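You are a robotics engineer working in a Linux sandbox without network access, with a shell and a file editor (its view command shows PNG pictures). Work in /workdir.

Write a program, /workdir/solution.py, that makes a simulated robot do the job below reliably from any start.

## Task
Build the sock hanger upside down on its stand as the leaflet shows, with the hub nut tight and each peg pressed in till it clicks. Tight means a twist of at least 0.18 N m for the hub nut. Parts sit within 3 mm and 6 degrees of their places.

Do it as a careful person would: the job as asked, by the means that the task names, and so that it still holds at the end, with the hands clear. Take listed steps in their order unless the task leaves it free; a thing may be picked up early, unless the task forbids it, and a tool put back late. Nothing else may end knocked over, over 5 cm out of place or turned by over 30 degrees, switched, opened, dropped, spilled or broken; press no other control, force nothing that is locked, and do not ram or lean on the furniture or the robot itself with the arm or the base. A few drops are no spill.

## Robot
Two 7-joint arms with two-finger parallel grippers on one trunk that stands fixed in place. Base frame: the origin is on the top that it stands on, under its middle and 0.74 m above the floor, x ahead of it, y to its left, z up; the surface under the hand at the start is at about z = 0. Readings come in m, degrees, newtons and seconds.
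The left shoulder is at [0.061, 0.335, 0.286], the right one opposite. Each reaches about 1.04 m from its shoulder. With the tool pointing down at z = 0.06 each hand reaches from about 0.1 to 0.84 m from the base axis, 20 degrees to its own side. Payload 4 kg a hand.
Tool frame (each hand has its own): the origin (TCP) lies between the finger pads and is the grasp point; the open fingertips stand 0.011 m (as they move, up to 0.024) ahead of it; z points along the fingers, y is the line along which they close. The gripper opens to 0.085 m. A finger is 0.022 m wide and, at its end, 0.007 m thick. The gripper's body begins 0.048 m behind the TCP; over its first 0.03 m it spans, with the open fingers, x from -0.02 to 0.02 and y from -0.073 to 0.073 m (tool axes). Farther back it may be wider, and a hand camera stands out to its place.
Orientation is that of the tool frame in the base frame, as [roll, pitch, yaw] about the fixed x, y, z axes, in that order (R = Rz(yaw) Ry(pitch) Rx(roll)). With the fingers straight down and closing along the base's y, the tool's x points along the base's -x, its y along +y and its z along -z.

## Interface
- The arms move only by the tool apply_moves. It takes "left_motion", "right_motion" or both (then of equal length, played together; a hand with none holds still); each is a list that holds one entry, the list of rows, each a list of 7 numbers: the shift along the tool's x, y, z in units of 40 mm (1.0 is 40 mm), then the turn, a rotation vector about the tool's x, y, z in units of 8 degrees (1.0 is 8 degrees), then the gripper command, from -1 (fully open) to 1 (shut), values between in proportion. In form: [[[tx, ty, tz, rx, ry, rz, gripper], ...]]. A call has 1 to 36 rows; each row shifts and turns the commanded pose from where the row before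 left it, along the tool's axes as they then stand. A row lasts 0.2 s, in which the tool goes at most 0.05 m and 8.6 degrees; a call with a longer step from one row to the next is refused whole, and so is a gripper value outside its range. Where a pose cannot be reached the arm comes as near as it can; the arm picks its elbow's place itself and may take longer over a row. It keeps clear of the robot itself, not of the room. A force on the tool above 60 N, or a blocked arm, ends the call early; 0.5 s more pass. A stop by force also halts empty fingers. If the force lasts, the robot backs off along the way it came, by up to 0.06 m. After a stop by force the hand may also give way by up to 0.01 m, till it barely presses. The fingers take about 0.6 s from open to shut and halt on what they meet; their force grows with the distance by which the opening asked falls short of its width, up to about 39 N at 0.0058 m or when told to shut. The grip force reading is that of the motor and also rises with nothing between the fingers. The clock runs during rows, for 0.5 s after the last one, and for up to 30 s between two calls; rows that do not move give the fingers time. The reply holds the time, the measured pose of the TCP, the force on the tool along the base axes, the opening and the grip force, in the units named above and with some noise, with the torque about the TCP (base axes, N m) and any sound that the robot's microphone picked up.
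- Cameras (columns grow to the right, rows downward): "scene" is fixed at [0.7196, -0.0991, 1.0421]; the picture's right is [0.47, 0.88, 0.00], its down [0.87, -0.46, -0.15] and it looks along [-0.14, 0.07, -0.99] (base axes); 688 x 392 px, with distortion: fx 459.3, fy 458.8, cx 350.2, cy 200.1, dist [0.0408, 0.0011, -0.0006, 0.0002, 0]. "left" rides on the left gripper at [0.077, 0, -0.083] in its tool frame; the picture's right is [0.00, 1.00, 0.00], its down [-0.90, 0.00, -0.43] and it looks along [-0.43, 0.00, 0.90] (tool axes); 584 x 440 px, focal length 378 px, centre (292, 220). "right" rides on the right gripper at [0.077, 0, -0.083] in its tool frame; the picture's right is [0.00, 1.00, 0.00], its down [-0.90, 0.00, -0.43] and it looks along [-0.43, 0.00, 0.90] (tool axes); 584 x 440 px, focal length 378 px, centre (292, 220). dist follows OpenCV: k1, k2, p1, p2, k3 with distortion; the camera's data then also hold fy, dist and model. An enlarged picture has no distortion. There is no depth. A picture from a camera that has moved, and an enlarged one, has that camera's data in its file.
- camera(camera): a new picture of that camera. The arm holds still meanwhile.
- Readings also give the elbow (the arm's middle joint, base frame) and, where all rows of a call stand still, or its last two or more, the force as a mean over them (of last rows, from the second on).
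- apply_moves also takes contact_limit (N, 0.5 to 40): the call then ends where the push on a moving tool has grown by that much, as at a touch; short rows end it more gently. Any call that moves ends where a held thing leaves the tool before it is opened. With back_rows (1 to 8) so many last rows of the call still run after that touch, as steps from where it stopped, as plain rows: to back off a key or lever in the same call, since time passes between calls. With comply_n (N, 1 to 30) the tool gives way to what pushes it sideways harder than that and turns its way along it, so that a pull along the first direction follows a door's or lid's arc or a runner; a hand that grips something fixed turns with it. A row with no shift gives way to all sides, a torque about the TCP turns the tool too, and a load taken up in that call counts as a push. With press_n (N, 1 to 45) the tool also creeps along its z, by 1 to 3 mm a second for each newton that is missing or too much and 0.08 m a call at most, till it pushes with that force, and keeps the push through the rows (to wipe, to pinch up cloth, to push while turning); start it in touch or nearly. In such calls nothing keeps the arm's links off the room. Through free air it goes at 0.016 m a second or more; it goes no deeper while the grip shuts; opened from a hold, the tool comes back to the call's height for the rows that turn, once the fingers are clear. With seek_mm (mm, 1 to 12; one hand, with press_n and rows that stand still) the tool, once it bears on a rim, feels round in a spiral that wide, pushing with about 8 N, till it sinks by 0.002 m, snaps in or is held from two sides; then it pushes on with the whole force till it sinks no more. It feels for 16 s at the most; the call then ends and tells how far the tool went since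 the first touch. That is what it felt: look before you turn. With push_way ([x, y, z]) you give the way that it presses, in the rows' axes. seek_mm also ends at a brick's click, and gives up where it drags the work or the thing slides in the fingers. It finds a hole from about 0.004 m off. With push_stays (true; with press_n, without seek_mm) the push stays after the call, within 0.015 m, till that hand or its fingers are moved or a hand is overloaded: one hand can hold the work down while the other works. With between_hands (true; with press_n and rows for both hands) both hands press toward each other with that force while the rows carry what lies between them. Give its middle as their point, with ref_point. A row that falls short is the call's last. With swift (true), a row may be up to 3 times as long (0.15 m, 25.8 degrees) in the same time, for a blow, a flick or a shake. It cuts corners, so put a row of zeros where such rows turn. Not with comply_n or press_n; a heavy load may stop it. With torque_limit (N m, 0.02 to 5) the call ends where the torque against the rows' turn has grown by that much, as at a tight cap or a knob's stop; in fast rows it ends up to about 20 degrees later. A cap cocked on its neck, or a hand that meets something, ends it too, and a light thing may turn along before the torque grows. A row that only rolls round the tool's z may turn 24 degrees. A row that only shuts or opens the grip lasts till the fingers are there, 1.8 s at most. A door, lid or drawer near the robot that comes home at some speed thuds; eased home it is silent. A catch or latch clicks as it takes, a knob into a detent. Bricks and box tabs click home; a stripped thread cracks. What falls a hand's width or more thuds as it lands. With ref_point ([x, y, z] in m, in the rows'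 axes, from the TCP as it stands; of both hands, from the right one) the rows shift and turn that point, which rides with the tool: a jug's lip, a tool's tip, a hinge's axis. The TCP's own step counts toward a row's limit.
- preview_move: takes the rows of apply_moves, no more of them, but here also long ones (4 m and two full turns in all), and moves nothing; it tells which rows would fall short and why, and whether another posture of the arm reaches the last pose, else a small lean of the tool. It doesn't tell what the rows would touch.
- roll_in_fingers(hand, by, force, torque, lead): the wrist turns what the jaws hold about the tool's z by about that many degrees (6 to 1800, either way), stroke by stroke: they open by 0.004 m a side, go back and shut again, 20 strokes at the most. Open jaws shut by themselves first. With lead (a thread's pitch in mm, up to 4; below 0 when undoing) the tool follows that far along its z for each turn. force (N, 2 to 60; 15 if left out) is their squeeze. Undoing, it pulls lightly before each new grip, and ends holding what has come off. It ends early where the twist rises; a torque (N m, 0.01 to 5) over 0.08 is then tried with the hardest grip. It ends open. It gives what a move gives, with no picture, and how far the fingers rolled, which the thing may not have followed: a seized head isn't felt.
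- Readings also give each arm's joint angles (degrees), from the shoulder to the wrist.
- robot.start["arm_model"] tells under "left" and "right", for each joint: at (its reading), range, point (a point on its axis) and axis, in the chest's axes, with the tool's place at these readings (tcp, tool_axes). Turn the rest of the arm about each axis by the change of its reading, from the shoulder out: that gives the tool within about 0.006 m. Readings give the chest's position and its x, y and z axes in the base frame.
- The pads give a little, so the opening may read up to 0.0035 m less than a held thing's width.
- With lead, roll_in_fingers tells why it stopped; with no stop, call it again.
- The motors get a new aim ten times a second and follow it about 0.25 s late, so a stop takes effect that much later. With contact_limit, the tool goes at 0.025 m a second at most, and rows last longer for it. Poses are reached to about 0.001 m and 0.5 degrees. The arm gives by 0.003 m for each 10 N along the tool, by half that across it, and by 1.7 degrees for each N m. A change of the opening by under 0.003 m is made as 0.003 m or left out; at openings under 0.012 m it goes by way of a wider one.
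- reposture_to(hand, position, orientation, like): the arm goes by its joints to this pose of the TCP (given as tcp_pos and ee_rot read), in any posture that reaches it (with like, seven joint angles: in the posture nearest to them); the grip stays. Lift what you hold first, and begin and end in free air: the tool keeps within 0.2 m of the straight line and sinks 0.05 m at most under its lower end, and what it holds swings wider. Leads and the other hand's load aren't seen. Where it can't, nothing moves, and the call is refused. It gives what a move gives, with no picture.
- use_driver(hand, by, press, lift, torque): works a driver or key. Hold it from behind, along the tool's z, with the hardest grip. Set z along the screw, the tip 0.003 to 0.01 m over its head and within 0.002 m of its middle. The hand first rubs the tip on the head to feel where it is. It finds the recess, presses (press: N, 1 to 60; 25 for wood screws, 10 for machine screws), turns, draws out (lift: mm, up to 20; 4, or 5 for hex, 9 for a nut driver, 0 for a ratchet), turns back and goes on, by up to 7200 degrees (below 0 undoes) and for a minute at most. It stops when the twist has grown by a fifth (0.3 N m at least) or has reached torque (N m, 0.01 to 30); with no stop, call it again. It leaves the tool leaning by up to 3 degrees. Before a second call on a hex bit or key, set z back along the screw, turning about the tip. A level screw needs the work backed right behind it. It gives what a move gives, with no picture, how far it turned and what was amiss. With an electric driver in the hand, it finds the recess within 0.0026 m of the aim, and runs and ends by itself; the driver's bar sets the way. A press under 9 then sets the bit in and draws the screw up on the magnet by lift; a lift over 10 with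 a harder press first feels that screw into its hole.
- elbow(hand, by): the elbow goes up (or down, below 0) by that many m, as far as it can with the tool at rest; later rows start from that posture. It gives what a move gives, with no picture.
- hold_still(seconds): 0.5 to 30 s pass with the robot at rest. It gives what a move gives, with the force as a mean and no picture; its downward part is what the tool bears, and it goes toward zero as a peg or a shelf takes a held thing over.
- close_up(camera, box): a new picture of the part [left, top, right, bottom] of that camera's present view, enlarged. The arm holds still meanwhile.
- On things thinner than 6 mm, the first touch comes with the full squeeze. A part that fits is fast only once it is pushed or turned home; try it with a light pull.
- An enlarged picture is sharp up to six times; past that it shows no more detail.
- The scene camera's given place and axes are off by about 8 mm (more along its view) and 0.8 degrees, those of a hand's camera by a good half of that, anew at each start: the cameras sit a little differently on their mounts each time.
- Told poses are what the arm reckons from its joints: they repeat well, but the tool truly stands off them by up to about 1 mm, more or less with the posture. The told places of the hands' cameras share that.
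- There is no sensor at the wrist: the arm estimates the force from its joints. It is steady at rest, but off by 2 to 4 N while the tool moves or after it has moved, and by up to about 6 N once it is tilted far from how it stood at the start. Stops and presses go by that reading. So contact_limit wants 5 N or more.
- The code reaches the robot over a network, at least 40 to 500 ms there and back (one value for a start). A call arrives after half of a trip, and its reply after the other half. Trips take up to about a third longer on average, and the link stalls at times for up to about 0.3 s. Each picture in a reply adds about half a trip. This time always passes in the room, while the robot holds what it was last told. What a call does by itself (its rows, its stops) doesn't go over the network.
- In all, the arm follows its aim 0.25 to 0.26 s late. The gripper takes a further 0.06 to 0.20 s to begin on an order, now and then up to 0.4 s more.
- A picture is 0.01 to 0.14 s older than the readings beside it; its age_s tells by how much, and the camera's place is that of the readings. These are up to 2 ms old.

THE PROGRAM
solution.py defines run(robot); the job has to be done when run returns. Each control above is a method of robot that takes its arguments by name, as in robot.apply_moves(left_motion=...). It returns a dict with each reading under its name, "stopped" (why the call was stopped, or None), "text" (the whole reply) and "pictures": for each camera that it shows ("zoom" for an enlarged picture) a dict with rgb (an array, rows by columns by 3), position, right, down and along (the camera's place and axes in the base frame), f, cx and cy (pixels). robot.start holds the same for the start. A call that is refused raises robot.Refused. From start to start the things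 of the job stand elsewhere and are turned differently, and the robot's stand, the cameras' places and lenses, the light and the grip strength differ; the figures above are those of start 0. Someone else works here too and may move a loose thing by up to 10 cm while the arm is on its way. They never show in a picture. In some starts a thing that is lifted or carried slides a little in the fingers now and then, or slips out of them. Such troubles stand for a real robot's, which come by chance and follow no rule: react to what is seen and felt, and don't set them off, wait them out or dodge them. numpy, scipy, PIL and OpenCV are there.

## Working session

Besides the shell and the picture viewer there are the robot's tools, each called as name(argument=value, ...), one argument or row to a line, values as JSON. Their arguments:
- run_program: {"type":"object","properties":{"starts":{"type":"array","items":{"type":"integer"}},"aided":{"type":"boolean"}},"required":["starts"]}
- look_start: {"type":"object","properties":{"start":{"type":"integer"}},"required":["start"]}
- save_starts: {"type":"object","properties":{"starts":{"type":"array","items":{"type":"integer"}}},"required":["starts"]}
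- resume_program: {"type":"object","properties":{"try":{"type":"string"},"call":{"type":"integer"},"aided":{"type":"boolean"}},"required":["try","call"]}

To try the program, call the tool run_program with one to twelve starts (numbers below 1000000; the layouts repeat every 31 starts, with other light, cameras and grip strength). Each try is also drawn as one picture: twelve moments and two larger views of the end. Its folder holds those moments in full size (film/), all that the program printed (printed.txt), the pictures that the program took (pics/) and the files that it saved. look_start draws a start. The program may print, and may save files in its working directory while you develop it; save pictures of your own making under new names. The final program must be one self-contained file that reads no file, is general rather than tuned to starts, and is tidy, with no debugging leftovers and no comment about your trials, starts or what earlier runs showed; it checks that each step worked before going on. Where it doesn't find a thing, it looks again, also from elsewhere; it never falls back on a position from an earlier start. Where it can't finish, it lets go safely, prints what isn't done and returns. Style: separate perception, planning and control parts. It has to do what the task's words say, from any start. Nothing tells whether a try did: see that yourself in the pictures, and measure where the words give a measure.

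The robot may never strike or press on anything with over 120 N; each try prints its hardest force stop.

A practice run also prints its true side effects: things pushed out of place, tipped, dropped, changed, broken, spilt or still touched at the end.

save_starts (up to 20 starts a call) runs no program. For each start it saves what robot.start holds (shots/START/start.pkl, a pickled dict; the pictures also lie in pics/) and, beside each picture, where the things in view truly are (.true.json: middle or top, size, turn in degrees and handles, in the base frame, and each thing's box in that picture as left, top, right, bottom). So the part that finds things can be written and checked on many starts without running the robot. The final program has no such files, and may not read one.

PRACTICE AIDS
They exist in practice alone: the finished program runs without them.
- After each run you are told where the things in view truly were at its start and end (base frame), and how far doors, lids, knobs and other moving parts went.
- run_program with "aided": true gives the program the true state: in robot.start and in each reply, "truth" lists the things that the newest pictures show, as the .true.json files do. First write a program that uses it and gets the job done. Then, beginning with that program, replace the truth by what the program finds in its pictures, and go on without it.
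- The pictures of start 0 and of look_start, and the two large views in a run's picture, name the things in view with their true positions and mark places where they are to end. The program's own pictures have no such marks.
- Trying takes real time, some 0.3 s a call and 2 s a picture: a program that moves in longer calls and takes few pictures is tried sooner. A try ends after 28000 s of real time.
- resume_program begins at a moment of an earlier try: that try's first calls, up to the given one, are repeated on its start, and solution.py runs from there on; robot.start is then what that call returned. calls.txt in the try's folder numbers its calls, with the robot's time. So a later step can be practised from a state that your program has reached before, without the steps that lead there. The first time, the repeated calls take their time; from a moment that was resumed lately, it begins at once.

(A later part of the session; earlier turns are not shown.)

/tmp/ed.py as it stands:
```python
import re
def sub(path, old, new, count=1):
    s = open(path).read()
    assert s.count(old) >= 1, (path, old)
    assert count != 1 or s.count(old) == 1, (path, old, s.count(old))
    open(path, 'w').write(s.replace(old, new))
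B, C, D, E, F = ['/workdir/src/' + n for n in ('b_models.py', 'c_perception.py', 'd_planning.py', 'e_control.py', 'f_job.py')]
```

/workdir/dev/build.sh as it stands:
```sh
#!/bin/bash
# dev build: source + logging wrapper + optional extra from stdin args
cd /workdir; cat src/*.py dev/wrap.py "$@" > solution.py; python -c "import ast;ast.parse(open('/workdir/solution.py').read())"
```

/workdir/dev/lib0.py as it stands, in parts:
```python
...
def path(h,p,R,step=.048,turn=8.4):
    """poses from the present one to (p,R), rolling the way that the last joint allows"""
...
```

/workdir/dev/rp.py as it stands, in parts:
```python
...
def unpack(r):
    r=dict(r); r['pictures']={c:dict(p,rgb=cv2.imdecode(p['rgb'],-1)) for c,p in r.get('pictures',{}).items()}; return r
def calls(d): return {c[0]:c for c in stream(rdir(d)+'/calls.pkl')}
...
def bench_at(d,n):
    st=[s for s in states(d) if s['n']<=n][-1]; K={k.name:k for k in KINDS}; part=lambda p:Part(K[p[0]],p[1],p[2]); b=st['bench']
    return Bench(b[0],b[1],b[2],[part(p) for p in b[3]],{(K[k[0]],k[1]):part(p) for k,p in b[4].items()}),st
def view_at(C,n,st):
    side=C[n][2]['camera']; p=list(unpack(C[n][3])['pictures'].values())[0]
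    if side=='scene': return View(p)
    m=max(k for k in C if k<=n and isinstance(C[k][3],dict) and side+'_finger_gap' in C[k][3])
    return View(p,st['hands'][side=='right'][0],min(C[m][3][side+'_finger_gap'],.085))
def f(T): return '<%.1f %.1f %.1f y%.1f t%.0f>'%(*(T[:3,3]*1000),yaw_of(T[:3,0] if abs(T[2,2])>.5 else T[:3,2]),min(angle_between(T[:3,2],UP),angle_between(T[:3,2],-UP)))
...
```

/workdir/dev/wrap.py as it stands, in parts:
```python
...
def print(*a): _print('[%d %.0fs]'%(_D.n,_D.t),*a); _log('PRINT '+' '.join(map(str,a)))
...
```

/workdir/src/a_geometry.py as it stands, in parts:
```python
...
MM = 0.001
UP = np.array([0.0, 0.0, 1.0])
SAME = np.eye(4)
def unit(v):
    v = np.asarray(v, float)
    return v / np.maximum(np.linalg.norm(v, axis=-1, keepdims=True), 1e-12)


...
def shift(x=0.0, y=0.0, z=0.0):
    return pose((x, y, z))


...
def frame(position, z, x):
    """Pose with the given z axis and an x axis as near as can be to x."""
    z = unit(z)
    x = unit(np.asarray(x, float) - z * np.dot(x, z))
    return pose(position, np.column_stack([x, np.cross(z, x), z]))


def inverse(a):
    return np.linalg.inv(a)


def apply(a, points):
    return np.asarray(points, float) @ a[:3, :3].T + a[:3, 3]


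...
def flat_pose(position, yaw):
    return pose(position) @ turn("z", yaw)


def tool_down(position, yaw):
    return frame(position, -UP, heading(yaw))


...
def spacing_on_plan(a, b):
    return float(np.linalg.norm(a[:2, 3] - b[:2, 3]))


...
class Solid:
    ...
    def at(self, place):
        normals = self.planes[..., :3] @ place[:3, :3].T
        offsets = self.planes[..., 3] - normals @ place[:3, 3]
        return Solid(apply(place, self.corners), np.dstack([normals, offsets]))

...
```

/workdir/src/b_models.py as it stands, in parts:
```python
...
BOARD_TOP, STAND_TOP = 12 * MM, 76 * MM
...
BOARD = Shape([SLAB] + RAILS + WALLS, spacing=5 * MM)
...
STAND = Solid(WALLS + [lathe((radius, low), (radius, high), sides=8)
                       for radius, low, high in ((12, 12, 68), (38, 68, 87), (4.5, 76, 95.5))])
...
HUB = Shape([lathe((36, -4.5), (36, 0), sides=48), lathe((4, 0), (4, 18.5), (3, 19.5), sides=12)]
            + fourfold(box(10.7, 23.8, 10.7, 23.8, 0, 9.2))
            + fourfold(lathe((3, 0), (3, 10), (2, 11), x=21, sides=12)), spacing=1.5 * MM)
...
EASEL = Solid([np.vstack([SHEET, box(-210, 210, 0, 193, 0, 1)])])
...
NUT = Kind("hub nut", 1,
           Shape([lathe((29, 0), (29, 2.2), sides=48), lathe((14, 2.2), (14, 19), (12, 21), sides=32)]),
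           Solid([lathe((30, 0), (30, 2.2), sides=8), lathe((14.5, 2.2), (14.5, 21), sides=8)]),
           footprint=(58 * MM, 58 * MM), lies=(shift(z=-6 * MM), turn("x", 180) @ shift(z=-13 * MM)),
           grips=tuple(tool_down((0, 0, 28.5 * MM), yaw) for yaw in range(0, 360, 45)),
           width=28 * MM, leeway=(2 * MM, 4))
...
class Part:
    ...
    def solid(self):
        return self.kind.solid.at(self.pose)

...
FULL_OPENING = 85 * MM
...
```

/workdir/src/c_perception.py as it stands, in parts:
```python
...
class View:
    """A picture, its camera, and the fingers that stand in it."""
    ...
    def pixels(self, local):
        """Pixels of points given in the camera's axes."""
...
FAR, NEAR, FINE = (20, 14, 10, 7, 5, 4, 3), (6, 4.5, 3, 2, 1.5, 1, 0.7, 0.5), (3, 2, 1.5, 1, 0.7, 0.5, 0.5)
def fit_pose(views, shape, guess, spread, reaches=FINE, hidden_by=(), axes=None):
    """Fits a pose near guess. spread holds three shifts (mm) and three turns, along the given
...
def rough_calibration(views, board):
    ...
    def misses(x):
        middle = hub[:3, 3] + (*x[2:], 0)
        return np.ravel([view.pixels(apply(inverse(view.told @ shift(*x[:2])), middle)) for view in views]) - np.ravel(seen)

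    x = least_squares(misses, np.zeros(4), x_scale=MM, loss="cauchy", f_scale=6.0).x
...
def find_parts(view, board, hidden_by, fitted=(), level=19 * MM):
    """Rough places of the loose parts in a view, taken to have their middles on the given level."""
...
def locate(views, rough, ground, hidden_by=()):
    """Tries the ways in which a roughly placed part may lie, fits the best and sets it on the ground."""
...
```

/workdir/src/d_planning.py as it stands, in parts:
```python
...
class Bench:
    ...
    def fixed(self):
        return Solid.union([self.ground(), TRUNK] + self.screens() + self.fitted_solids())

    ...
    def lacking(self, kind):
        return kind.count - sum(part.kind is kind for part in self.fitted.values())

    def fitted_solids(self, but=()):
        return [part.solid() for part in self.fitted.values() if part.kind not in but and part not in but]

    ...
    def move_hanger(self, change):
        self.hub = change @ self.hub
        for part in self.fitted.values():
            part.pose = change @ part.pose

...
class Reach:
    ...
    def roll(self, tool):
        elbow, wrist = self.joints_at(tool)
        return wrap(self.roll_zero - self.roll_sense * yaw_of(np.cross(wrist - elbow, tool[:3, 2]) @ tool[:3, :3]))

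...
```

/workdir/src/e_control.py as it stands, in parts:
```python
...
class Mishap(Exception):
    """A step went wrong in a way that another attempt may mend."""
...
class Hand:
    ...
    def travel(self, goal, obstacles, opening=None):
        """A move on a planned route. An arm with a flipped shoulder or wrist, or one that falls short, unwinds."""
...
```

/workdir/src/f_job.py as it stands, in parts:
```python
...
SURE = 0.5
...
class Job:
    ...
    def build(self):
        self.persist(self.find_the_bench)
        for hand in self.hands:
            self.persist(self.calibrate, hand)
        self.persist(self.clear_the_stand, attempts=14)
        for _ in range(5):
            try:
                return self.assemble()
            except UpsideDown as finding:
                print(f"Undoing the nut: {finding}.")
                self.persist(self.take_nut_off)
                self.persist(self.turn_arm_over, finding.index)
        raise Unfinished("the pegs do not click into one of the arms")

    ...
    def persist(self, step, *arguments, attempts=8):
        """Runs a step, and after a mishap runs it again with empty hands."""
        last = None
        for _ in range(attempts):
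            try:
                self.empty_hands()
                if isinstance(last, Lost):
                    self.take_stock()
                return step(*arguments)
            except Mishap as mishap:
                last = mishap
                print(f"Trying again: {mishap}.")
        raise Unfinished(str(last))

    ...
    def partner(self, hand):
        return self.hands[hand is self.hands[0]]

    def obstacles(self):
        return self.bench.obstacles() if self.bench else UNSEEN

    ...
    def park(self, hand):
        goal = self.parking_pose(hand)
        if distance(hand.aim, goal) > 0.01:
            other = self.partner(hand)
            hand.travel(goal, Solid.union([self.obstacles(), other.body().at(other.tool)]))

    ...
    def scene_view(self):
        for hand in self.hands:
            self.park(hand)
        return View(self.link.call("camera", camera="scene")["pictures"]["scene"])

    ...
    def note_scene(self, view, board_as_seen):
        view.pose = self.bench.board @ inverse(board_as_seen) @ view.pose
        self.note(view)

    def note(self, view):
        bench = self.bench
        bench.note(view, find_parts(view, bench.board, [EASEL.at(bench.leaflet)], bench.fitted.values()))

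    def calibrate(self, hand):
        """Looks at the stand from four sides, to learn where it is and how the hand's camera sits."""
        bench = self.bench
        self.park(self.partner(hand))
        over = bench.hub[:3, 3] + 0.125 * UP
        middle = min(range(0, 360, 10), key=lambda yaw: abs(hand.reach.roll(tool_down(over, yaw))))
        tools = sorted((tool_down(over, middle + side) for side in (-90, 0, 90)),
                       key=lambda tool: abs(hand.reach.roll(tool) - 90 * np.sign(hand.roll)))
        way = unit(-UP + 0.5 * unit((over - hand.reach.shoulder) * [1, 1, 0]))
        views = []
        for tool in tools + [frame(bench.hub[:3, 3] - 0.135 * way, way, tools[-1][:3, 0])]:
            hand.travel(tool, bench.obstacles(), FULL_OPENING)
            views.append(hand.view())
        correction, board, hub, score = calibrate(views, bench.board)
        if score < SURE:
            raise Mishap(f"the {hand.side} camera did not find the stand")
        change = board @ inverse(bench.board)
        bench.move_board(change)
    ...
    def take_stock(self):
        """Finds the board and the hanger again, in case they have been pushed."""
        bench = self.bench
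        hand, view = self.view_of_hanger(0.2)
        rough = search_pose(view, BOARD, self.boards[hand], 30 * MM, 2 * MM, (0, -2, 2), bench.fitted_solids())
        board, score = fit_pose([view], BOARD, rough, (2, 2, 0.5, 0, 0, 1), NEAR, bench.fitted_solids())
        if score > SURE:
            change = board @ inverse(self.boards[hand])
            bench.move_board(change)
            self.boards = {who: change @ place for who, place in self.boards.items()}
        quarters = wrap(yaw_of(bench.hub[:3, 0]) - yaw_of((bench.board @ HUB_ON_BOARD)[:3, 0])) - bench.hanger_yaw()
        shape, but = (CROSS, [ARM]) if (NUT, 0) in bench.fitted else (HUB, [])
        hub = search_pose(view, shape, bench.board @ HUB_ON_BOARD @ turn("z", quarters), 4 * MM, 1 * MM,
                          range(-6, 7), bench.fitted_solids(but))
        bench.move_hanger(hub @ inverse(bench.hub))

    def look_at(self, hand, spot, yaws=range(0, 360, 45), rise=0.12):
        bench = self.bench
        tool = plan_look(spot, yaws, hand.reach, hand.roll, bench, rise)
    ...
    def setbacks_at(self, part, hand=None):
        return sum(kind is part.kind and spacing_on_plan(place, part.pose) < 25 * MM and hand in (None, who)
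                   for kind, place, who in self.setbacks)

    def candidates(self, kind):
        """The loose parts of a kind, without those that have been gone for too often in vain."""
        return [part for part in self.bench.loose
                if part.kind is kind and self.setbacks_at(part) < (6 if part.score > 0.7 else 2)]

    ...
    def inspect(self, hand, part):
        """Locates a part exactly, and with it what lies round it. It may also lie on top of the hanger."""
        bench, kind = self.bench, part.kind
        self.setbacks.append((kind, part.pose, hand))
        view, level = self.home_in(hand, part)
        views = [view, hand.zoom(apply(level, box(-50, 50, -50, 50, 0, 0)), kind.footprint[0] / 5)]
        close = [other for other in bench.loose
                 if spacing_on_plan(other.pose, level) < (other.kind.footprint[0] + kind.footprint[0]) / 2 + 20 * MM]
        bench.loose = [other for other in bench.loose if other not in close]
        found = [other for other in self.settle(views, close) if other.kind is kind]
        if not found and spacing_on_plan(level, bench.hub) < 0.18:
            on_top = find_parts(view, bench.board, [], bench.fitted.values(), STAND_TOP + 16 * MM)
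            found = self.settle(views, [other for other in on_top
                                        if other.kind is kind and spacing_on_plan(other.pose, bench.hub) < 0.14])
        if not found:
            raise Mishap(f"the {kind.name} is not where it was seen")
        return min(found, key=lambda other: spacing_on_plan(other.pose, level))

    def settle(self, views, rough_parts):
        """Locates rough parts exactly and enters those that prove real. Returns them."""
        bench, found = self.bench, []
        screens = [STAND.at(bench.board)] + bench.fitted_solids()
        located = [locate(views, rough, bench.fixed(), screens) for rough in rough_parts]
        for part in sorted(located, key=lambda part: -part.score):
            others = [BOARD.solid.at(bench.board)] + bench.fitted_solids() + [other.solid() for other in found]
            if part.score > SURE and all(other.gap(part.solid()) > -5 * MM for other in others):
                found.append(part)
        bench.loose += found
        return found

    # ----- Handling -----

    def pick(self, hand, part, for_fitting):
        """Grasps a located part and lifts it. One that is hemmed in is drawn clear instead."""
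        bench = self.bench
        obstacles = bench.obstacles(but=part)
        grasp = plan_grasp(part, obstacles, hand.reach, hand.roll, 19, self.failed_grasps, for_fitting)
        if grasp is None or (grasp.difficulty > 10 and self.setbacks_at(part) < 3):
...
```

View /workdir/pics/m.png

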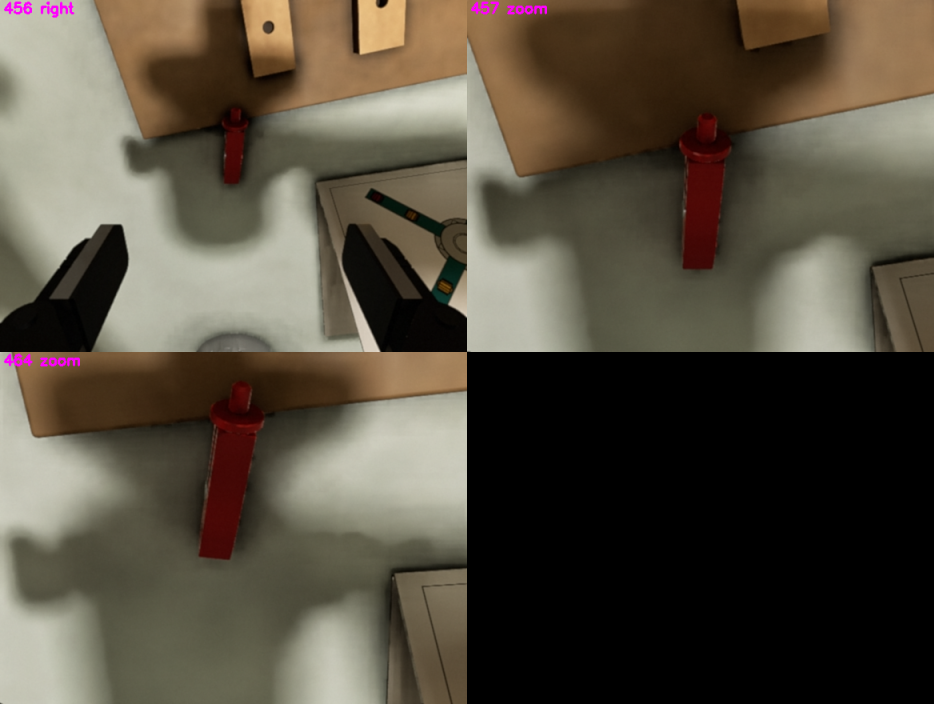

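```bash
cd /workdir/dev; cat > /tmp/e1.py <<'E'
exec(open('/tmp/ed.py').read())
sub(C,'''        middle = hub[:3, 3] + (*x[2:], 0)
        return np.ravel([view.pixels(apply(inverse(view.told @ shift(*x[:2])), middle)) for view in views]) - np.ravel(seen)
''','''        cameras, middle = [view.told @ shift(*x[:2]) for view in views], hub[:3, 3] + (*x[2:], 0)
        return np.ravel(views[0].pixels(np.array([apply(inverse(camera), middle) for camera in cameras])) - seen)
''')
sub(F,'''        bench.note(view, find_parts(view, bench.board, [EASEL.at(bench.leaflet)], bench.fitted.values()))

    def calibrate(self, hand):
        """Looks at the stand from four sides, to learn where it is and how the hand's camera sits."""
        bench = self.bench
        self.park(self.partner(hand))
        over = bench.hub[:3, 3] + 0.125 * UP
        middle = min(range(0, 360, 10), key=lambda yaw: abs(hand.reach.roll(tool_down(over, yaw))))
        tools = sorted((tool_down(over, middle + side) for side in (-90, 0, 90)),
                       key=lambda tool: abs(hand.reach.roll(tool) - 90 * np.sign(hand.roll)))
        way = unit(-UP + 0.5 * unit((over - hand.reach.shoulder) * [1, 1, 0]))
        views = []
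        for tool in tools + [frame(bench.hub[:3, 3] - 0.135 * way, way, tools[-1][:3, 0])]:
            hand.travel(tool, bench.obstacles(), FULL_OPENING)
            views.append(hand.view())
        correction, board, hub, score = calibrate(views, bench.board)
        if score < SURE:
            raise Mishap(f"the {hand.side} camera did not find the stand")
''','''        hidden_by = [EASEL.at(bench.leaflet), HUB.solid.at(bench.hub)]
        bench.note(view, find_parts(view, bench.board, hidden_by, bench.fitted.values()))

    def views_of_the_stand(self, hand, rise, aside):
        """Three views from above, a quarter turn apart, and one aslant."""
        bench = self.bench
        over = bench.hub[:3, 3] + rise * UP
        middle = min(range(0, 360, 10), key=lambda yaw: abs(hand.reach.roll(tool_down(over, yaw)))) + aside
        tools = sorted((tool_down(over, middle + side) for side in (-90, 0, 90)),
                       key=lambda tool: abs(hand.reach.roll(tool) - 90 * np.sign(hand.roll)))
        way = unit(-UP + 0.5 * unit((over - hand.reach.shoulder) * [1, 1, 0]))
        views = []
        for tool in tools + [frame(bench.hub[:3, 3] - (rise + 0.01) * way, way, tools[-1][:3, 0])]:
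            hand.travel(tool, bench.obstacles(), FULL_OPENING)
            views.append(hand.view())
        return views

    def calibrate(self, hand):
        """Learns where the stand is and how the hand's camera sits on its mount."""
        bench = self.bench
        self.park(self.partner(hand))
        for rise, aside in ((0.125, 0), (0.17, 35), (0.1, -35)):
            correction, board, hub, score = calibrate(self.views_of_the_stand(hand, rise, aside), bench.board)
            if score > SURE:
                break
        else:
            raise Mishap(f"the {hand.side} camera did not find the stand")
''')
sub(F,'''            self.persist(self.calibrate, hand)''','''            self.persist(self.calibrate, hand, attempts=3)''')
sub(F,'''        """Finds the board and the hanger again, in case they have been pushed."""''','''        """Finds the board and the hanger again, in case they have been pushed. Returns the view of them."""''')
sub(F,'''        bench.move_hanger(hub @ inverse(bench.hub))

    def look_at''','''        bench.move_hanger(hub @ inverse(bench.hub))
        return view

    def look_at''')
sub(F,'''            self.take_stock()
            view = self.scene_view()
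            self.note_scene(view, fit_pose([view], BOARD, bench.board, (15, 15, 12, 0.7, 0.7, 1), FAR)[0])
''','''            from_above, view = self.take_stock(), self.scene_view()
            self.note_scene(view, fit_pose([view], BOARD, bench.board, (15, 15, 12, 0.7, 0.7, 1), FAR)[0])
            self.settle_on_top([from_above], kind)
''')
sub(F,'''        return [part for part in self.bench.loose
                if part.kind is kind and self.setbacks_at(part) < (6 if part.score > 0.7 else 2)]''','''        return [part for part in self.bench.loose if part.kind is kind and self.bench.lacking(kind)
                and self.setbacks_at(part) < (6 if part.score > 0.7 else 2)]''')
sub(F,'''        bench.loose = [other for other in bench.loose if other not in close]
        found = [other for other in self.settle(views, close) if other.kind is kind]
        if not found and spacing_on_plan(level, bench.hub) < 0.18:
            on_top = find_parts(view, bench.board, [], bench.fitted.values(), STAND_TOP + 16 * MM)
            found = self.settle(views, [other for other in on_top
                                        if other.kind is kind and spacing_on_plan(other.pose, bench.hub) < 0.14])
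''','''        bench.loose = [other for other in bench.loose if other not in close]
        found = [other for other in self.settle(views, close) if other.kind is kind]
        if not found and kind is NUT:
            # White on a pale table is easily overlooked, but its outline cannot be mistaken.
            found = self.settle(views, [Part(NUT, level @ NUT.lies[0])])
        if not found and spacing_on_plan(level, bench.hub) < 0.18:
            found = self.settle_on_top(views, kind)
''')
sub(F,'''        bench.loose += found
        return found
''','''        bench.loose += found
        return found

    def settle_on_top(self, views, kind):
        """Locates and enters the parts of a kind that lie on top of the hanger. Returns them."""
        bench = self.bench
        rough = find_parts(views[0], bench.board, [], bench.fitted.values(), STAND_TOP + 16 * MM)
        return self.settle(views, [part for part in rough
                                   if part.kind is kind and spacing_on_plan(part.pose, bench.hub) < 0.14])
''')
E
python /tmp/e1.py; python lint.py; cat > /tmp/t.py <<'E'
import sys; sys.path.insert(0,'/workdir/dev')
from rp import *
C=calls('023_start15')
for n in (41,55,163,161):
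    b,st=bench_at('023_start15',n); v=view_at(C,n,st)
    if n==161: v.pose=b.board@inverse(fit_pose([v],BOARD,b.board,(15,15,12,.7,.7,1),FAR)[0])@v.pose
    print(n,[(p.kind.name,f(p.pose),round(p.score,2)) for p in find_parts(v,b.board,[EASEL.at(b.leaflet),HUB.solid.at(b.hub)],b.fitted.values()) if p.kind is NUT])
b,st=bench_at('023_start15',163); vs=[view_at(C,n,st) for n in (163,164)]
for x,y in ((365.5,-104),(370,-100),(357,-110),(420,-150),(400,-60)):
    p=locate(vs,Part(NUT,flat_pose((x*MM,y*MM,.019),0)@NUT.lies[0]),b.fixed(),[STAND.at(b.board)]+b.fitted_solids()); print(f(p.pose),p.score)
# hub taken for a nut on top?
b,st=bench_at('023_start15',41)
for n in (5,7,9,37,39,41,51):
    v=view_at(C,n,st); print(n,[(p.kind.name,f(p.pose),round(p.score,2)) for p in find_parts(v,b.board,[],[],STAND_TOP+16*MM) if p.kind is NUT])
views=[View(list(unpack(C[n][3])['pictures'].values())[0],SAME,.085) for n in (14,16,18,20)]
print(calibrate(views,b.board)[3])
E
python /tmp/t.py
```

```text
unused top ['run']
unused def run
long []
41 []
55 []
163 []
161 [('hub nut', '<689.9 226.1 12.3 y89.9 t0>', 0.45), ('hub nut', '<396.4 496.7 12.3 y89.9 t0>', 0.51), ('hub nut', '<365.2 -103.3 12.3 y89.9 t0>', 0.78)]
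<360.4 -104.0 11.3 y0.4 t0> 0.6476367115974426
<360.4 -104.0 11.3 y0.4 t0> 0.6487627625465393
<360.4 -104.0 11.3 y0.6 t0> 0.6514522433280945
<402.1 -148.1 32.5 y-0.0 t1> 0.10012733191251755
<419.4 -64.5 15.8 y-0.0 t1> 0.23807178437709808
5 []
7 []
9 [('hub nut', '<408.5 -53.4 85.4 y89.8 t0>', 0.52)]
37 []
39 []
41 []
51 [('hub nut', '<432.5 -57.5 85.4 y89.8 t0>', 0.51)]
0.7451874613761902
```

```bash
cd /workdir/dev; ./build.sh
```

```text
(no output)
```

run_program(
  starts=[14,16,17,18,19],
)

```text
start 14: the program ran to its end; ended at 1322 s after 645 calls; force stops 0; side effects: none; picture: runs/024_start14/film.png
truly, at the start (base frame, m): hanger arm middle [0.626, -0.217, 0.018], turned -87.0 degrees; hanger arm middle [0.399, -0.201, 0.018], turned -142.0 degrees; hanger arm middle [0.48, -0.194, 0.018], turned -93.0 degrees; hanger arm middle [0.346, -0.29, 0.018], turned -9.0 degrees; swivel peg middle [0.652, 0.05, 0.019], turned 98.0 degrees; swivel peg middle [0.698, 0.21, 0.008], turned -6.0 degrees; swivel peg middle [0.667, 0.132, 0.019], turned -141.0 degrees; swivel peg middle [0.415, 0.106, 0.019], turned 149.0 degrees; swivel peg middle [0.407, -0.084, 0.019], turned -128.0 degrees; swivel peg middle [0.496, 0.322, 0.019], turned -177.0 degrees; swivel peg middle [0.551, 0.084, 0.019], turned -99.0 degrees; swivel peg middle [0.37, 0.304, 0.019], turned -128.0 degrees; hub nut middle [0.668, -0.084, 0.023], turned -160.0 degrees; hanger hub middle [0.505, -0.01, 0.055], turned 135.0 degrees; hanger work board middle [0.505, -0.01, 0.038], turned 90.0 degrees; sock hanger leaflet middle [0.176, 0.033, 0.133], turned 85.0 degrees
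truly, at the end (base frame, m): hanger arm middle [0.557, -0.058, 0.082], turned -42.0 degrees; hanger arm middle [0.453, 0.039, 0.082], turned 136.0 degrees; hanger arm middle [0.456, -0.062, 0.082], turned -133.0 degrees; hanger arm middle [0.554, 0.042, 0.082], turned 47.0 degrees; swivel peg middle [0.552, 0.04, 0.113], turned 47.0 degrees; swivel peg middle [0.591, -0.089, 0.113], turned -42.0 degrees; swivel peg middle [0.555, -0.055, 0.113], turned 137.0 degrees; swivel peg middle [0.419, 0.072, 0.113], turned 137.0 degrees; swivel peg middle [0.459, -0.06, 0.113], turned -132.0 degrees; swivel peg middle [0.425, -0.096, 0.113], turned 47.0 degrees; swivel peg middle [0.456, 0.037, 0.113], turned 137.0 degrees; swivel peg middle [0.586, 0.077, 0.113], turned -132.0 degrees; hub nut middle [0.505, -0.01, 0.098], turned 121.0 degrees
[98 220s] Fitted arm 1 of 4.
[116 252s] Fitted arm 2 of 4.
[135 281s] Fitted arm 3 of 4.
[155 319s] Fitted arm 4 of 4.
[160 327s] Trying again: the hub nut is not where it was seen.
[181 413s] Fitted hub nut 1 of 1.
[199 557s] The hub nut is tight.
[254 658s] Fitted yellow peg 1 of 4.
[282 707s] Fitted yellow peg 2 of 4.
[315 764s] Fitted yellow peg 3 of 4.
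[351 830s] Fitted yellow peg 4 of 4.
[456 987s] Fitted red peg 1 of 4.
[499 1066s] Fitted red peg 2 of 4.
[533 1131s] Fitted red peg 3 of 4.
[553 1172s] Trying again: the red peg slipped out of the left hand.
[598 1247s] Fitted red peg 4 of 4.
[645 1322s] The sock hanger is built.
calls 645, t 1322, cpu 109

start 16: the program ran to its end; ended at 2302 s after 939 calls; force stops 0; side effects: none; picture: runs/024_start16/film.png
truly, at the start (base frame, m): hanger arm middle [0.603, -0.405, 0.018], turned 48.0 degrees; hanger arm middle [0.542, -0.25, 0.018], turned 145.0 degrees; hanger arm middle [0.399, -0.403, 0.018], turned -2.0 degrees; hanger arm middle [0.513, -0.398, 0.018], turned 81.0 degrees; swivel peg middle [0.626, 0.028, 0.019], turned 65.0 degrees; swivel peg middle [0.643, 0.162, 0.019], turned 47.0 degrees; swivel peg middle [0.54, 0.197, 0.019], turned -93.0 degrees; swivel peg middle [0.614, 0.199, 0.019], turned 20.0 degrees; swivel peg middle [0.423, -0.157, 0.019], turned 29.0 degrees; swivel peg middle [0.35, 0.199, 0.019], turned -139.0 degrees; swivel peg middle [0.661, -0.03, 0.019], turned -109.0 degrees; swivel peg middle [0.486, 0.216, 0.019], turned 177.0 degrees; hub nut middle [0.362, -0.18, 0.023], turned 42.0 degrees; hanger hub middle [0.505, -0.11, 0.055], turned 135.0 degrees; sock hanger leaflet middle [0.19, -0.034, 0.133], turned 90.0 degrees; hanger work board middle [0.505, -0.11, 0.038], turned 90.0 degrees
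truly, at the end (base frame, m): hanger arm middle [0.454, -0.059, 0.082], turned 134.0 degrees; hanger arm middle [0.555, -0.16, 0.082], turned -44.0 degrees; hanger arm middle [0.555, -0.06, 0.082], turned 45.0 degrees; hanger arm middle [0.454, -0.16, 0.082], turned -135.0 degrees; swivel peg middle [0.552, -0.063, 0.113], turned -134.0 degrees; swivel peg middle [0.422, -0.026, 0.113], turned 134.0 degrees; swivel peg middle [0.457, -0.062, 0.113], turned 135.0 degrees; swivel peg middle [0.589, -0.193, 0.113], turned 136.0 degrees; swivel peg middle [0.553, -0.158, 0.113], turned -46.0 degrees; swivel peg middle [0.421, -0.194, 0.113], turned -136.0 degrees; swivel peg middle [0.456, -0.158, 0.113], turned -136.0 degrees; swivel peg middle [0.588, -0.027, 0.113], turned -135.0 degrees; hub nut middle [0.504, -0.11, 0.098], turned -132.0 degrees; hanger hub middle [0.504, -0.11, 0.055], turned 135.0 degrees
[48 121s] Trying again: the yellow peg had to be drawn clear first.
[64 162s] Trying again: the fingers missed the yellow peg.
[119 275s] Fitted arm 1 of 4.
[139 313s] Fitted arm 2 of 4.
[157 343s] Fitted arm 3 of 4.
[176 378s] Fitted arm 4 of 4.
[201 484s] Fitted hub nut 1 of 1.
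[222 619s] The hub nut is tight.
[258 693s] Trying again: the yellow peg slipped out of the left hand.
[287 744s] Fitted yellow peg 1 of 4.
[302 773s] Trying again: the yellow peg has slid too far to be passed over.
[335 836s] Fitted yellow peg 2 of 4.
[412 964s] Undoing the nut: arm 3 lies upside down.
[471 1250s] Trying again: the arm does not lie true on its pin.
[498 1297s] Trying again: the fingers missed the arm.
[510 1326s] Trying again: the fingers missed the arm.
[530 1367s] Trying again: the arm does not lie true on its pin.
[543 1403s] Trying again: the arm needs another grip.
[565 1438s] Fitted arm 4 of 4.
[633 1614s] Fitted hub nut 1 of 1.
[651 1742s] The hub nut is tight.
[686 1814s] Trying again: the yellow peg is not where it was seen.
[697 1847s] Trying again: the yellow peg is not where it was seen.
[740 1950s] Fitted yellow peg 3 of 4.
[744 1956s] Trying again: the yellow peg is not where it was seen.
[793 2040s] Fitted yellow peg 4 of 4.
[823 2093s] Fitted red peg 1 of 4.
[854 2151s] Fitted red peg 2 of 4.
[886 2208s] Fitted red peg 3 of 4.
[917 2263s] Fitted red peg 4 of 4.
[939 2301s] The sock hanger is built.
calls 939, t 2301, cpu 229

start 17: the program ran to its end; ended at 1086 s after 544 calls; force stops 0; side effects: none; picture: runs/024_start17/film.png
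truly, at the start (base frame, m): hanger arm middle [0.642, -0.192, 0.018], turned 154.0 degrees; hanger arm middle [0.499, -0.154, 0.018], turned 28.0 degrees; hanger arm middle [0.588, -0.318, 0.018], turned -169.0 degrees; hanger arm middle [0.335, -0.293, 0.017], turned 174.0 degrees; swivel peg middle [0.481, 0.074, 0.019], turned -35.0 degrees; swivel peg middle [0.51, 0.14, 0.019], turned -17.0 degrees; swivel peg middle [0.6, -0.13, 0.019], turned -146.0 degrees; swivel peg middle [0.549, 0.065, 0.019], turned 40.0 degrees; swivel peg middle [0.432, 0.121, 0.019], turned -84.0 degrees; swivel peg middle [0.346, 0.255, 0.019], turned 17.0 degrees; swivel peg middle [0.484, 0.212, 0.019], turned -171.0 degrees; swivel peg middle [0.469, 0.293, 0.019], turned -118.0 degrees; hub nut middle [0.681, -0.052, 0.019], turned 4.0 degrees; hanger hub middle [0.505, -0.01, 0.055], turned 135.0 degrees; sock hanger leaflet middle [0.197, -0.034, 0.133], turned 85.0 degrees; hanger work board middle [0.505, -0.01, 0.038], turned 90.0 degrees
truly, at the end (base frame, m): hanger arm middle [0.455, 0.04, 0.082], turned 135.0 degrees; hanger arm middle [0.556, -0.061, 0.082], turned -45.0 degrees; hanger arm middle [0.455, -0.061, 0.082], turned -135.0 degrees; hanger arm middle [0.557, 0.04, 0.082], turned 45.0 degrees; swivel peg middle [0.458, 0.038, 0.113], turned 136.0 degrees; swivel peg middle [0.591, 0.072, 0.113], turned -135.0 degrees; swivel peg middle [0.554, -0.059, 0.113], turned -44.0 degrees; swivel peg middle [0.589, -0.093, 0.113], turned 135.0 degrees; swivel peg middle [0.555, 0.038, 0.113], turned 45.0 degrees; swivel peg middle [0.422, 0.072, 0.113], turned -44.0 degrees; swivel peg middle [0.458, -0.058, 0.113], turned -135.0 degrees; swivel peg middle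 [0.423, -0.093, 0.113], turned 45.0 degrees; hub nut middle [0.506, -0.01, 0.098], turned 50.0 degrees
[30 67s] Trying again: the red peg had to be drawn clear first.
[115 229s] Fitted arm 1 of 4.
[135 256s] Fitted arm 2 of 4.
[154 286s] Fitted arm 3 of 4.
[174 318s] Fitted arm 4 of 4.
[186 340s] Trying again: the hub nut needs another grip.
[209 424s] Fitted hub nut 1 of 1.
[226 547s] The hub nut is tight.
[282 647s] Fitted yellow peg 1 of 4.
[294 669s] Trying again: the yellow peg had to be drawn clear first.
[325 718s] Fitted yellow peg 2 of 4.
[354 767s] Fitted yellow peg 3 of 4.
[384 822s] Fitted yellow peg 4 of 4.
[420 887s] Fitted red peg 1 of 4.
[451 939s] Fitted red peg 2 of 4.
[481 988s] Fitted red peg 3 of 4.
[509 1034s] Fitted red peg 4 of 4.
[544 1086s] The sock hanger is built.
calls 544, t 1086, cpu 112

start 18: the program ran to its end; ended at 1549 s after 580 calls; force stops 0; side effects: none; picture: runs/024_start18/film.png
truly, at the start (base frame, m): hanger arm middle [0.625, -0.122, 0.018], turned 8.0 degrees; hanger arm middle [0.47, -0.023, 0.018], turned -168.0 degrees; hanger arm middle [0.37, -0.025, 0.018], turned -98.0 degrees; hanger arm middle [0.514, -0.123, 0.018], turned 96.0 degrees; swivel peg middle [0.419, 0.146, 0.019], turned -53.0 degrees; swivel peg middle [0.579, 0.246, 0.019], turned -14.0 degrees; swivel peg middle [0.686, 0.306, 0.015], turned -3.0 degrees; swivel peg middle [0.571, 0.382, 0.019], turned -32.0 degrees; swivel peg middle [0.506, 0.229, 0.019], turned -100.0 degrees; swivel peg middle [0.52, 0.436, 0.019], turned 154.0 degrees; swivel peg middle [0.432, 0.311, 0.019], turned -179.0 degrees; swivel peg middle [0.363, 0.398, 0.019], turned 159.0 degrees; hub nut middle [0.651, 0.23, 0.023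], turned -167.0 degrees; sock hanger leaflet middle [0.21, -0.041, 0.133], turned 88.0 degrees; hanger hub middle [0.505, 0.09, 0.055], turned 135.0 degrees; hanger work board middle [0.505, 0.09, 0.038], turned 90.0 degrees
truly, at the end (base frame, m): hanger arm middle [0.399, -0.011, 0.104], turned 98.0 degrees; hanger arm middle [0.337, -0.079, 0.063], turned -176.0 degrees; hanger arm middle [0.41, -0.138, 0.041], turned -89.0 degrees; hanger arm middle [0.479, -0.069, 0.064], turned 4.0 degrees; swivel peg middle [0.435, -0.179, 0.019], turned 69.0 degrees; swivel peg middle [0.59, 0.194, 0.02], turned -111.0 degrees; swivel peg middle [0.695, 0.289, 0.013], turned 2.0 degrees; swivel peg middle [0.574, 0.348, 0.019], turned -31.0 degrees; swivel peg middle [0.523, -0.074, 0.019], turned 137.0 degrees; swivel peg middle [0.522, 0.401, 0.019], turned 154.0 degrees; swivel peg middle [0.436, 0.275, 0.019], turned -178.0 degrees; swivel peg middle [0.366, 0.361, 0.019], turned 160.0 degrees; hub nut middle [0.408, -0.084, 0.086], turned -76.0 degrees; hanger hub middle [0.407, -0.058, 0.047], turned -176.0 degrees
[45 96s] Trying again: the red peg slipped out of the left hand.
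[87 195s] Fitted arm 1 of 4.
[105 231s] Fitted arm 2 of 4.
[126 271s] Fitted arm 3 of 4.
[145 306s] Fitted arm 4 of 4.
[157 340s] Trying again: the arm had to be drawn clear first.
[168 370s] Trying again: the fingers missed the arm.
[181 412s] Trying again: the arm had to be drawn clear first.
[196 448s] Trying again: the arm had to be drawn clear first.
[210 492s] Trying again: the arm had to be drawn clear first.
[223 527s] Trying again: the arm had to be drawn clear first.
[235 560s] Trying again: the arm had to be drawn clear first.
[248 596s] Trying again: the fingers missed the arm.
[260 629s] Trying again: the arm had to be drawn clear first.
[275 667s] Trying again: the fingers missed the arm.
[289 710s] Trying again: the arm had to be drawn clear first.
[301 744s] Trying again: the arm had to be drawn clear first.
[307 772s] Trying again: the arm has moved.
[318 804s] Trying again: the arm had to be drawn clear first.
[334 847s] Trying again: the arm had to be drawn clear first.
[358 907s] Trying again: the arm does not lie true on its pin.
[373 946s] Trying again: the arm needs another grip.
[388 980s] Trying again: the arm slipped out of the right hand.
[410 1021s] Fitted arm 4 of 4.
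[425 1047s] Trying again: the hub nut has slid in the fingers.
[452 1141s] Fitted hub nut 1 of 1.
[470 1269s] The hub nut is tight.
[530 1386s] Undoing the nut: arm 3 lies upside down.
[552 1511s] Trying again: the arm slipped out of the left hand.
[555 1515s] Trying again: the hub was not made out.
[559 1520s] Trying again: the hub was not made out.
[563 1525s] Trying again: the hub was not made out.
[567 1530s] Trying again: the hub was not made out.
[571 1535s] Trying again: the hub was not made out.
[575 1540s] Trying again: the hub was not made out.
[579 1545s] Trying again: the hub was not made out.
[579 1545s] Stopped because the hub was not made out.
[580 1549s] Not done: fit 1 x arm, fit 1 x hub nut, fit 4 x yellow peg, fit 4 x red peg, tighten the hub nut, see that all pegs stand upright.
calls 580, t 1549, cpu 309

start 19: the program ran to its end; ended at 1903 s after 1371 calls; force stops 0; side effects: none; picture: runs/024_start19/film.png
truly, at the start (base frame, m): hanger arm middle [0.575, -0.244, 0.018], turned -88.0 degrees; hanger arm middle [0.381, -0.079, 0.018], turned -146.0 degrees; hanger arm middle [0.488, -0.274, 0.018], turned 31.0 degrees; hanger arm middle [0.343, -0.287, 0.018], turned -48.0 degrees; swivel peg middle [0.622, 0.126, 0.019], turned -6.0 degrees; swivel peg middle [0.611, 0.211, 0.019], turned -18.0 degrees; swivel peg middle [0.684, 0.18, 0.015], turned 3.0 degrees; swivel peg middle [0.609, -0.009, 0.019], turned 7.0 degrees; swivel peg middle [0.382, 0.202, 0.019], turned -171.0 degrees; swivel peg middle [0.497, 0.27, 0.019], turned 177.0 degrees; swivel peg middle [0.702, 0.094, 0.007], turned -77.0 degrees; swivel peg middle [0.384, 0.292, 0.019], turned 119.0 degrees; hub nut middle [0.677, -0.186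, 0.021], turned 138.0 degrees; hanger hub middle [0.505, -0.01, 0.055], turned 135.0 degrees; hanger work board middle [0.505, -0.01, 0.038], turned 90.0 degrees; sock hanger leaflet middle [0.188, 0.019, 0.133], turned 88.0 degrees
truly, at the end (base frame, m): hanger arm middle [0.405, -0.189, 0.018], turned 135.0 degrees; hanger arm middle [0.463, 0.048, 0.082], turned 125.0 degrees; hanger arm middle [0.526, -0.15, 0.018], turned 135.0 degrees; hanger arm middle [0.385, -0.008, 0.018], turned -180.0 degrees; swivel peg middle [0.622, 0.126, 0.019], turned -6.0 degrees; swivel peg middle [0.611, 0.211, 0.019], turned -18.0 degrees; swivel peg middle [0.688, 0.18, 0.014], turned 4.0 degrees; swivel peg middle [0.609, -0.008, 0.019], turned 7.0 degrees; swivel peg middle [0.382, 0.202, 0.019], turned -171.0 degrees; swivel peg middle [0.497, 0.27, 0.019], turned 177.0 degrees; swivel peg middle [0.702, 0.094, 0.007], turned -77.0 degrees; swivel peg middle [0.385, 0.293, 0.019], turned 119.0 degrees; hub nut middle [0.68, -0.185, 0.02], turned 137.0 degrees
[57 102s] Trying again: the arm does not lie true on its pin.
[134 204s] Trying again: the arm does not go onto its seat.
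[217 308s] Trying again: the arm does not go onto its seat.
[301 416s] Trying again: the arm does not go onto its seat.
[313 448s] Trying again: the left hand was held up.
[321 469s] Trying again: the arm has moved.
[335 506s] Trying again: the arm has slid in the fingers.
[354 558s] Trying again: the arm has slid in the fingers.
[439 670s] Trying again: the arm does not go onto its seat.
[524 795s] Trying again: the arm does not go onto its seat.
[603 897s] Trying again: the arm does not go onto its seat.
[692 1016s] Trying again: the arm does not go onto its seat.
[783 1130s] Trying again: the arm does not go onto its seat.
[863 1235s] Trying again: the arm does not go onto its seat.
[949 1350s] Trying again: the arm does not go onto its seat.
[1031 1459s] Trying again: the arm does not go onto its seat.
[1115 1565s] Trying again: the arm does not go onto its seat.
[1194 1667s] Trying again: the arm does not go onto its seat.
[1277 1773s] Trying again: the arm does not go onto its seat.
[1366 1892s] Trying again: the arm does not go onto its seat.
[1366 1892s] Stopped because the arm does not go onto its seat.
[1371 1903s] Not done: fit 4 x arm, fit 1 x hub nut, fit 4 x yellow peg, fit 4 x red peg, tighten the hub nut, see that all pegs stand upright.
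calls 1371, t 1903, cpu 179
```

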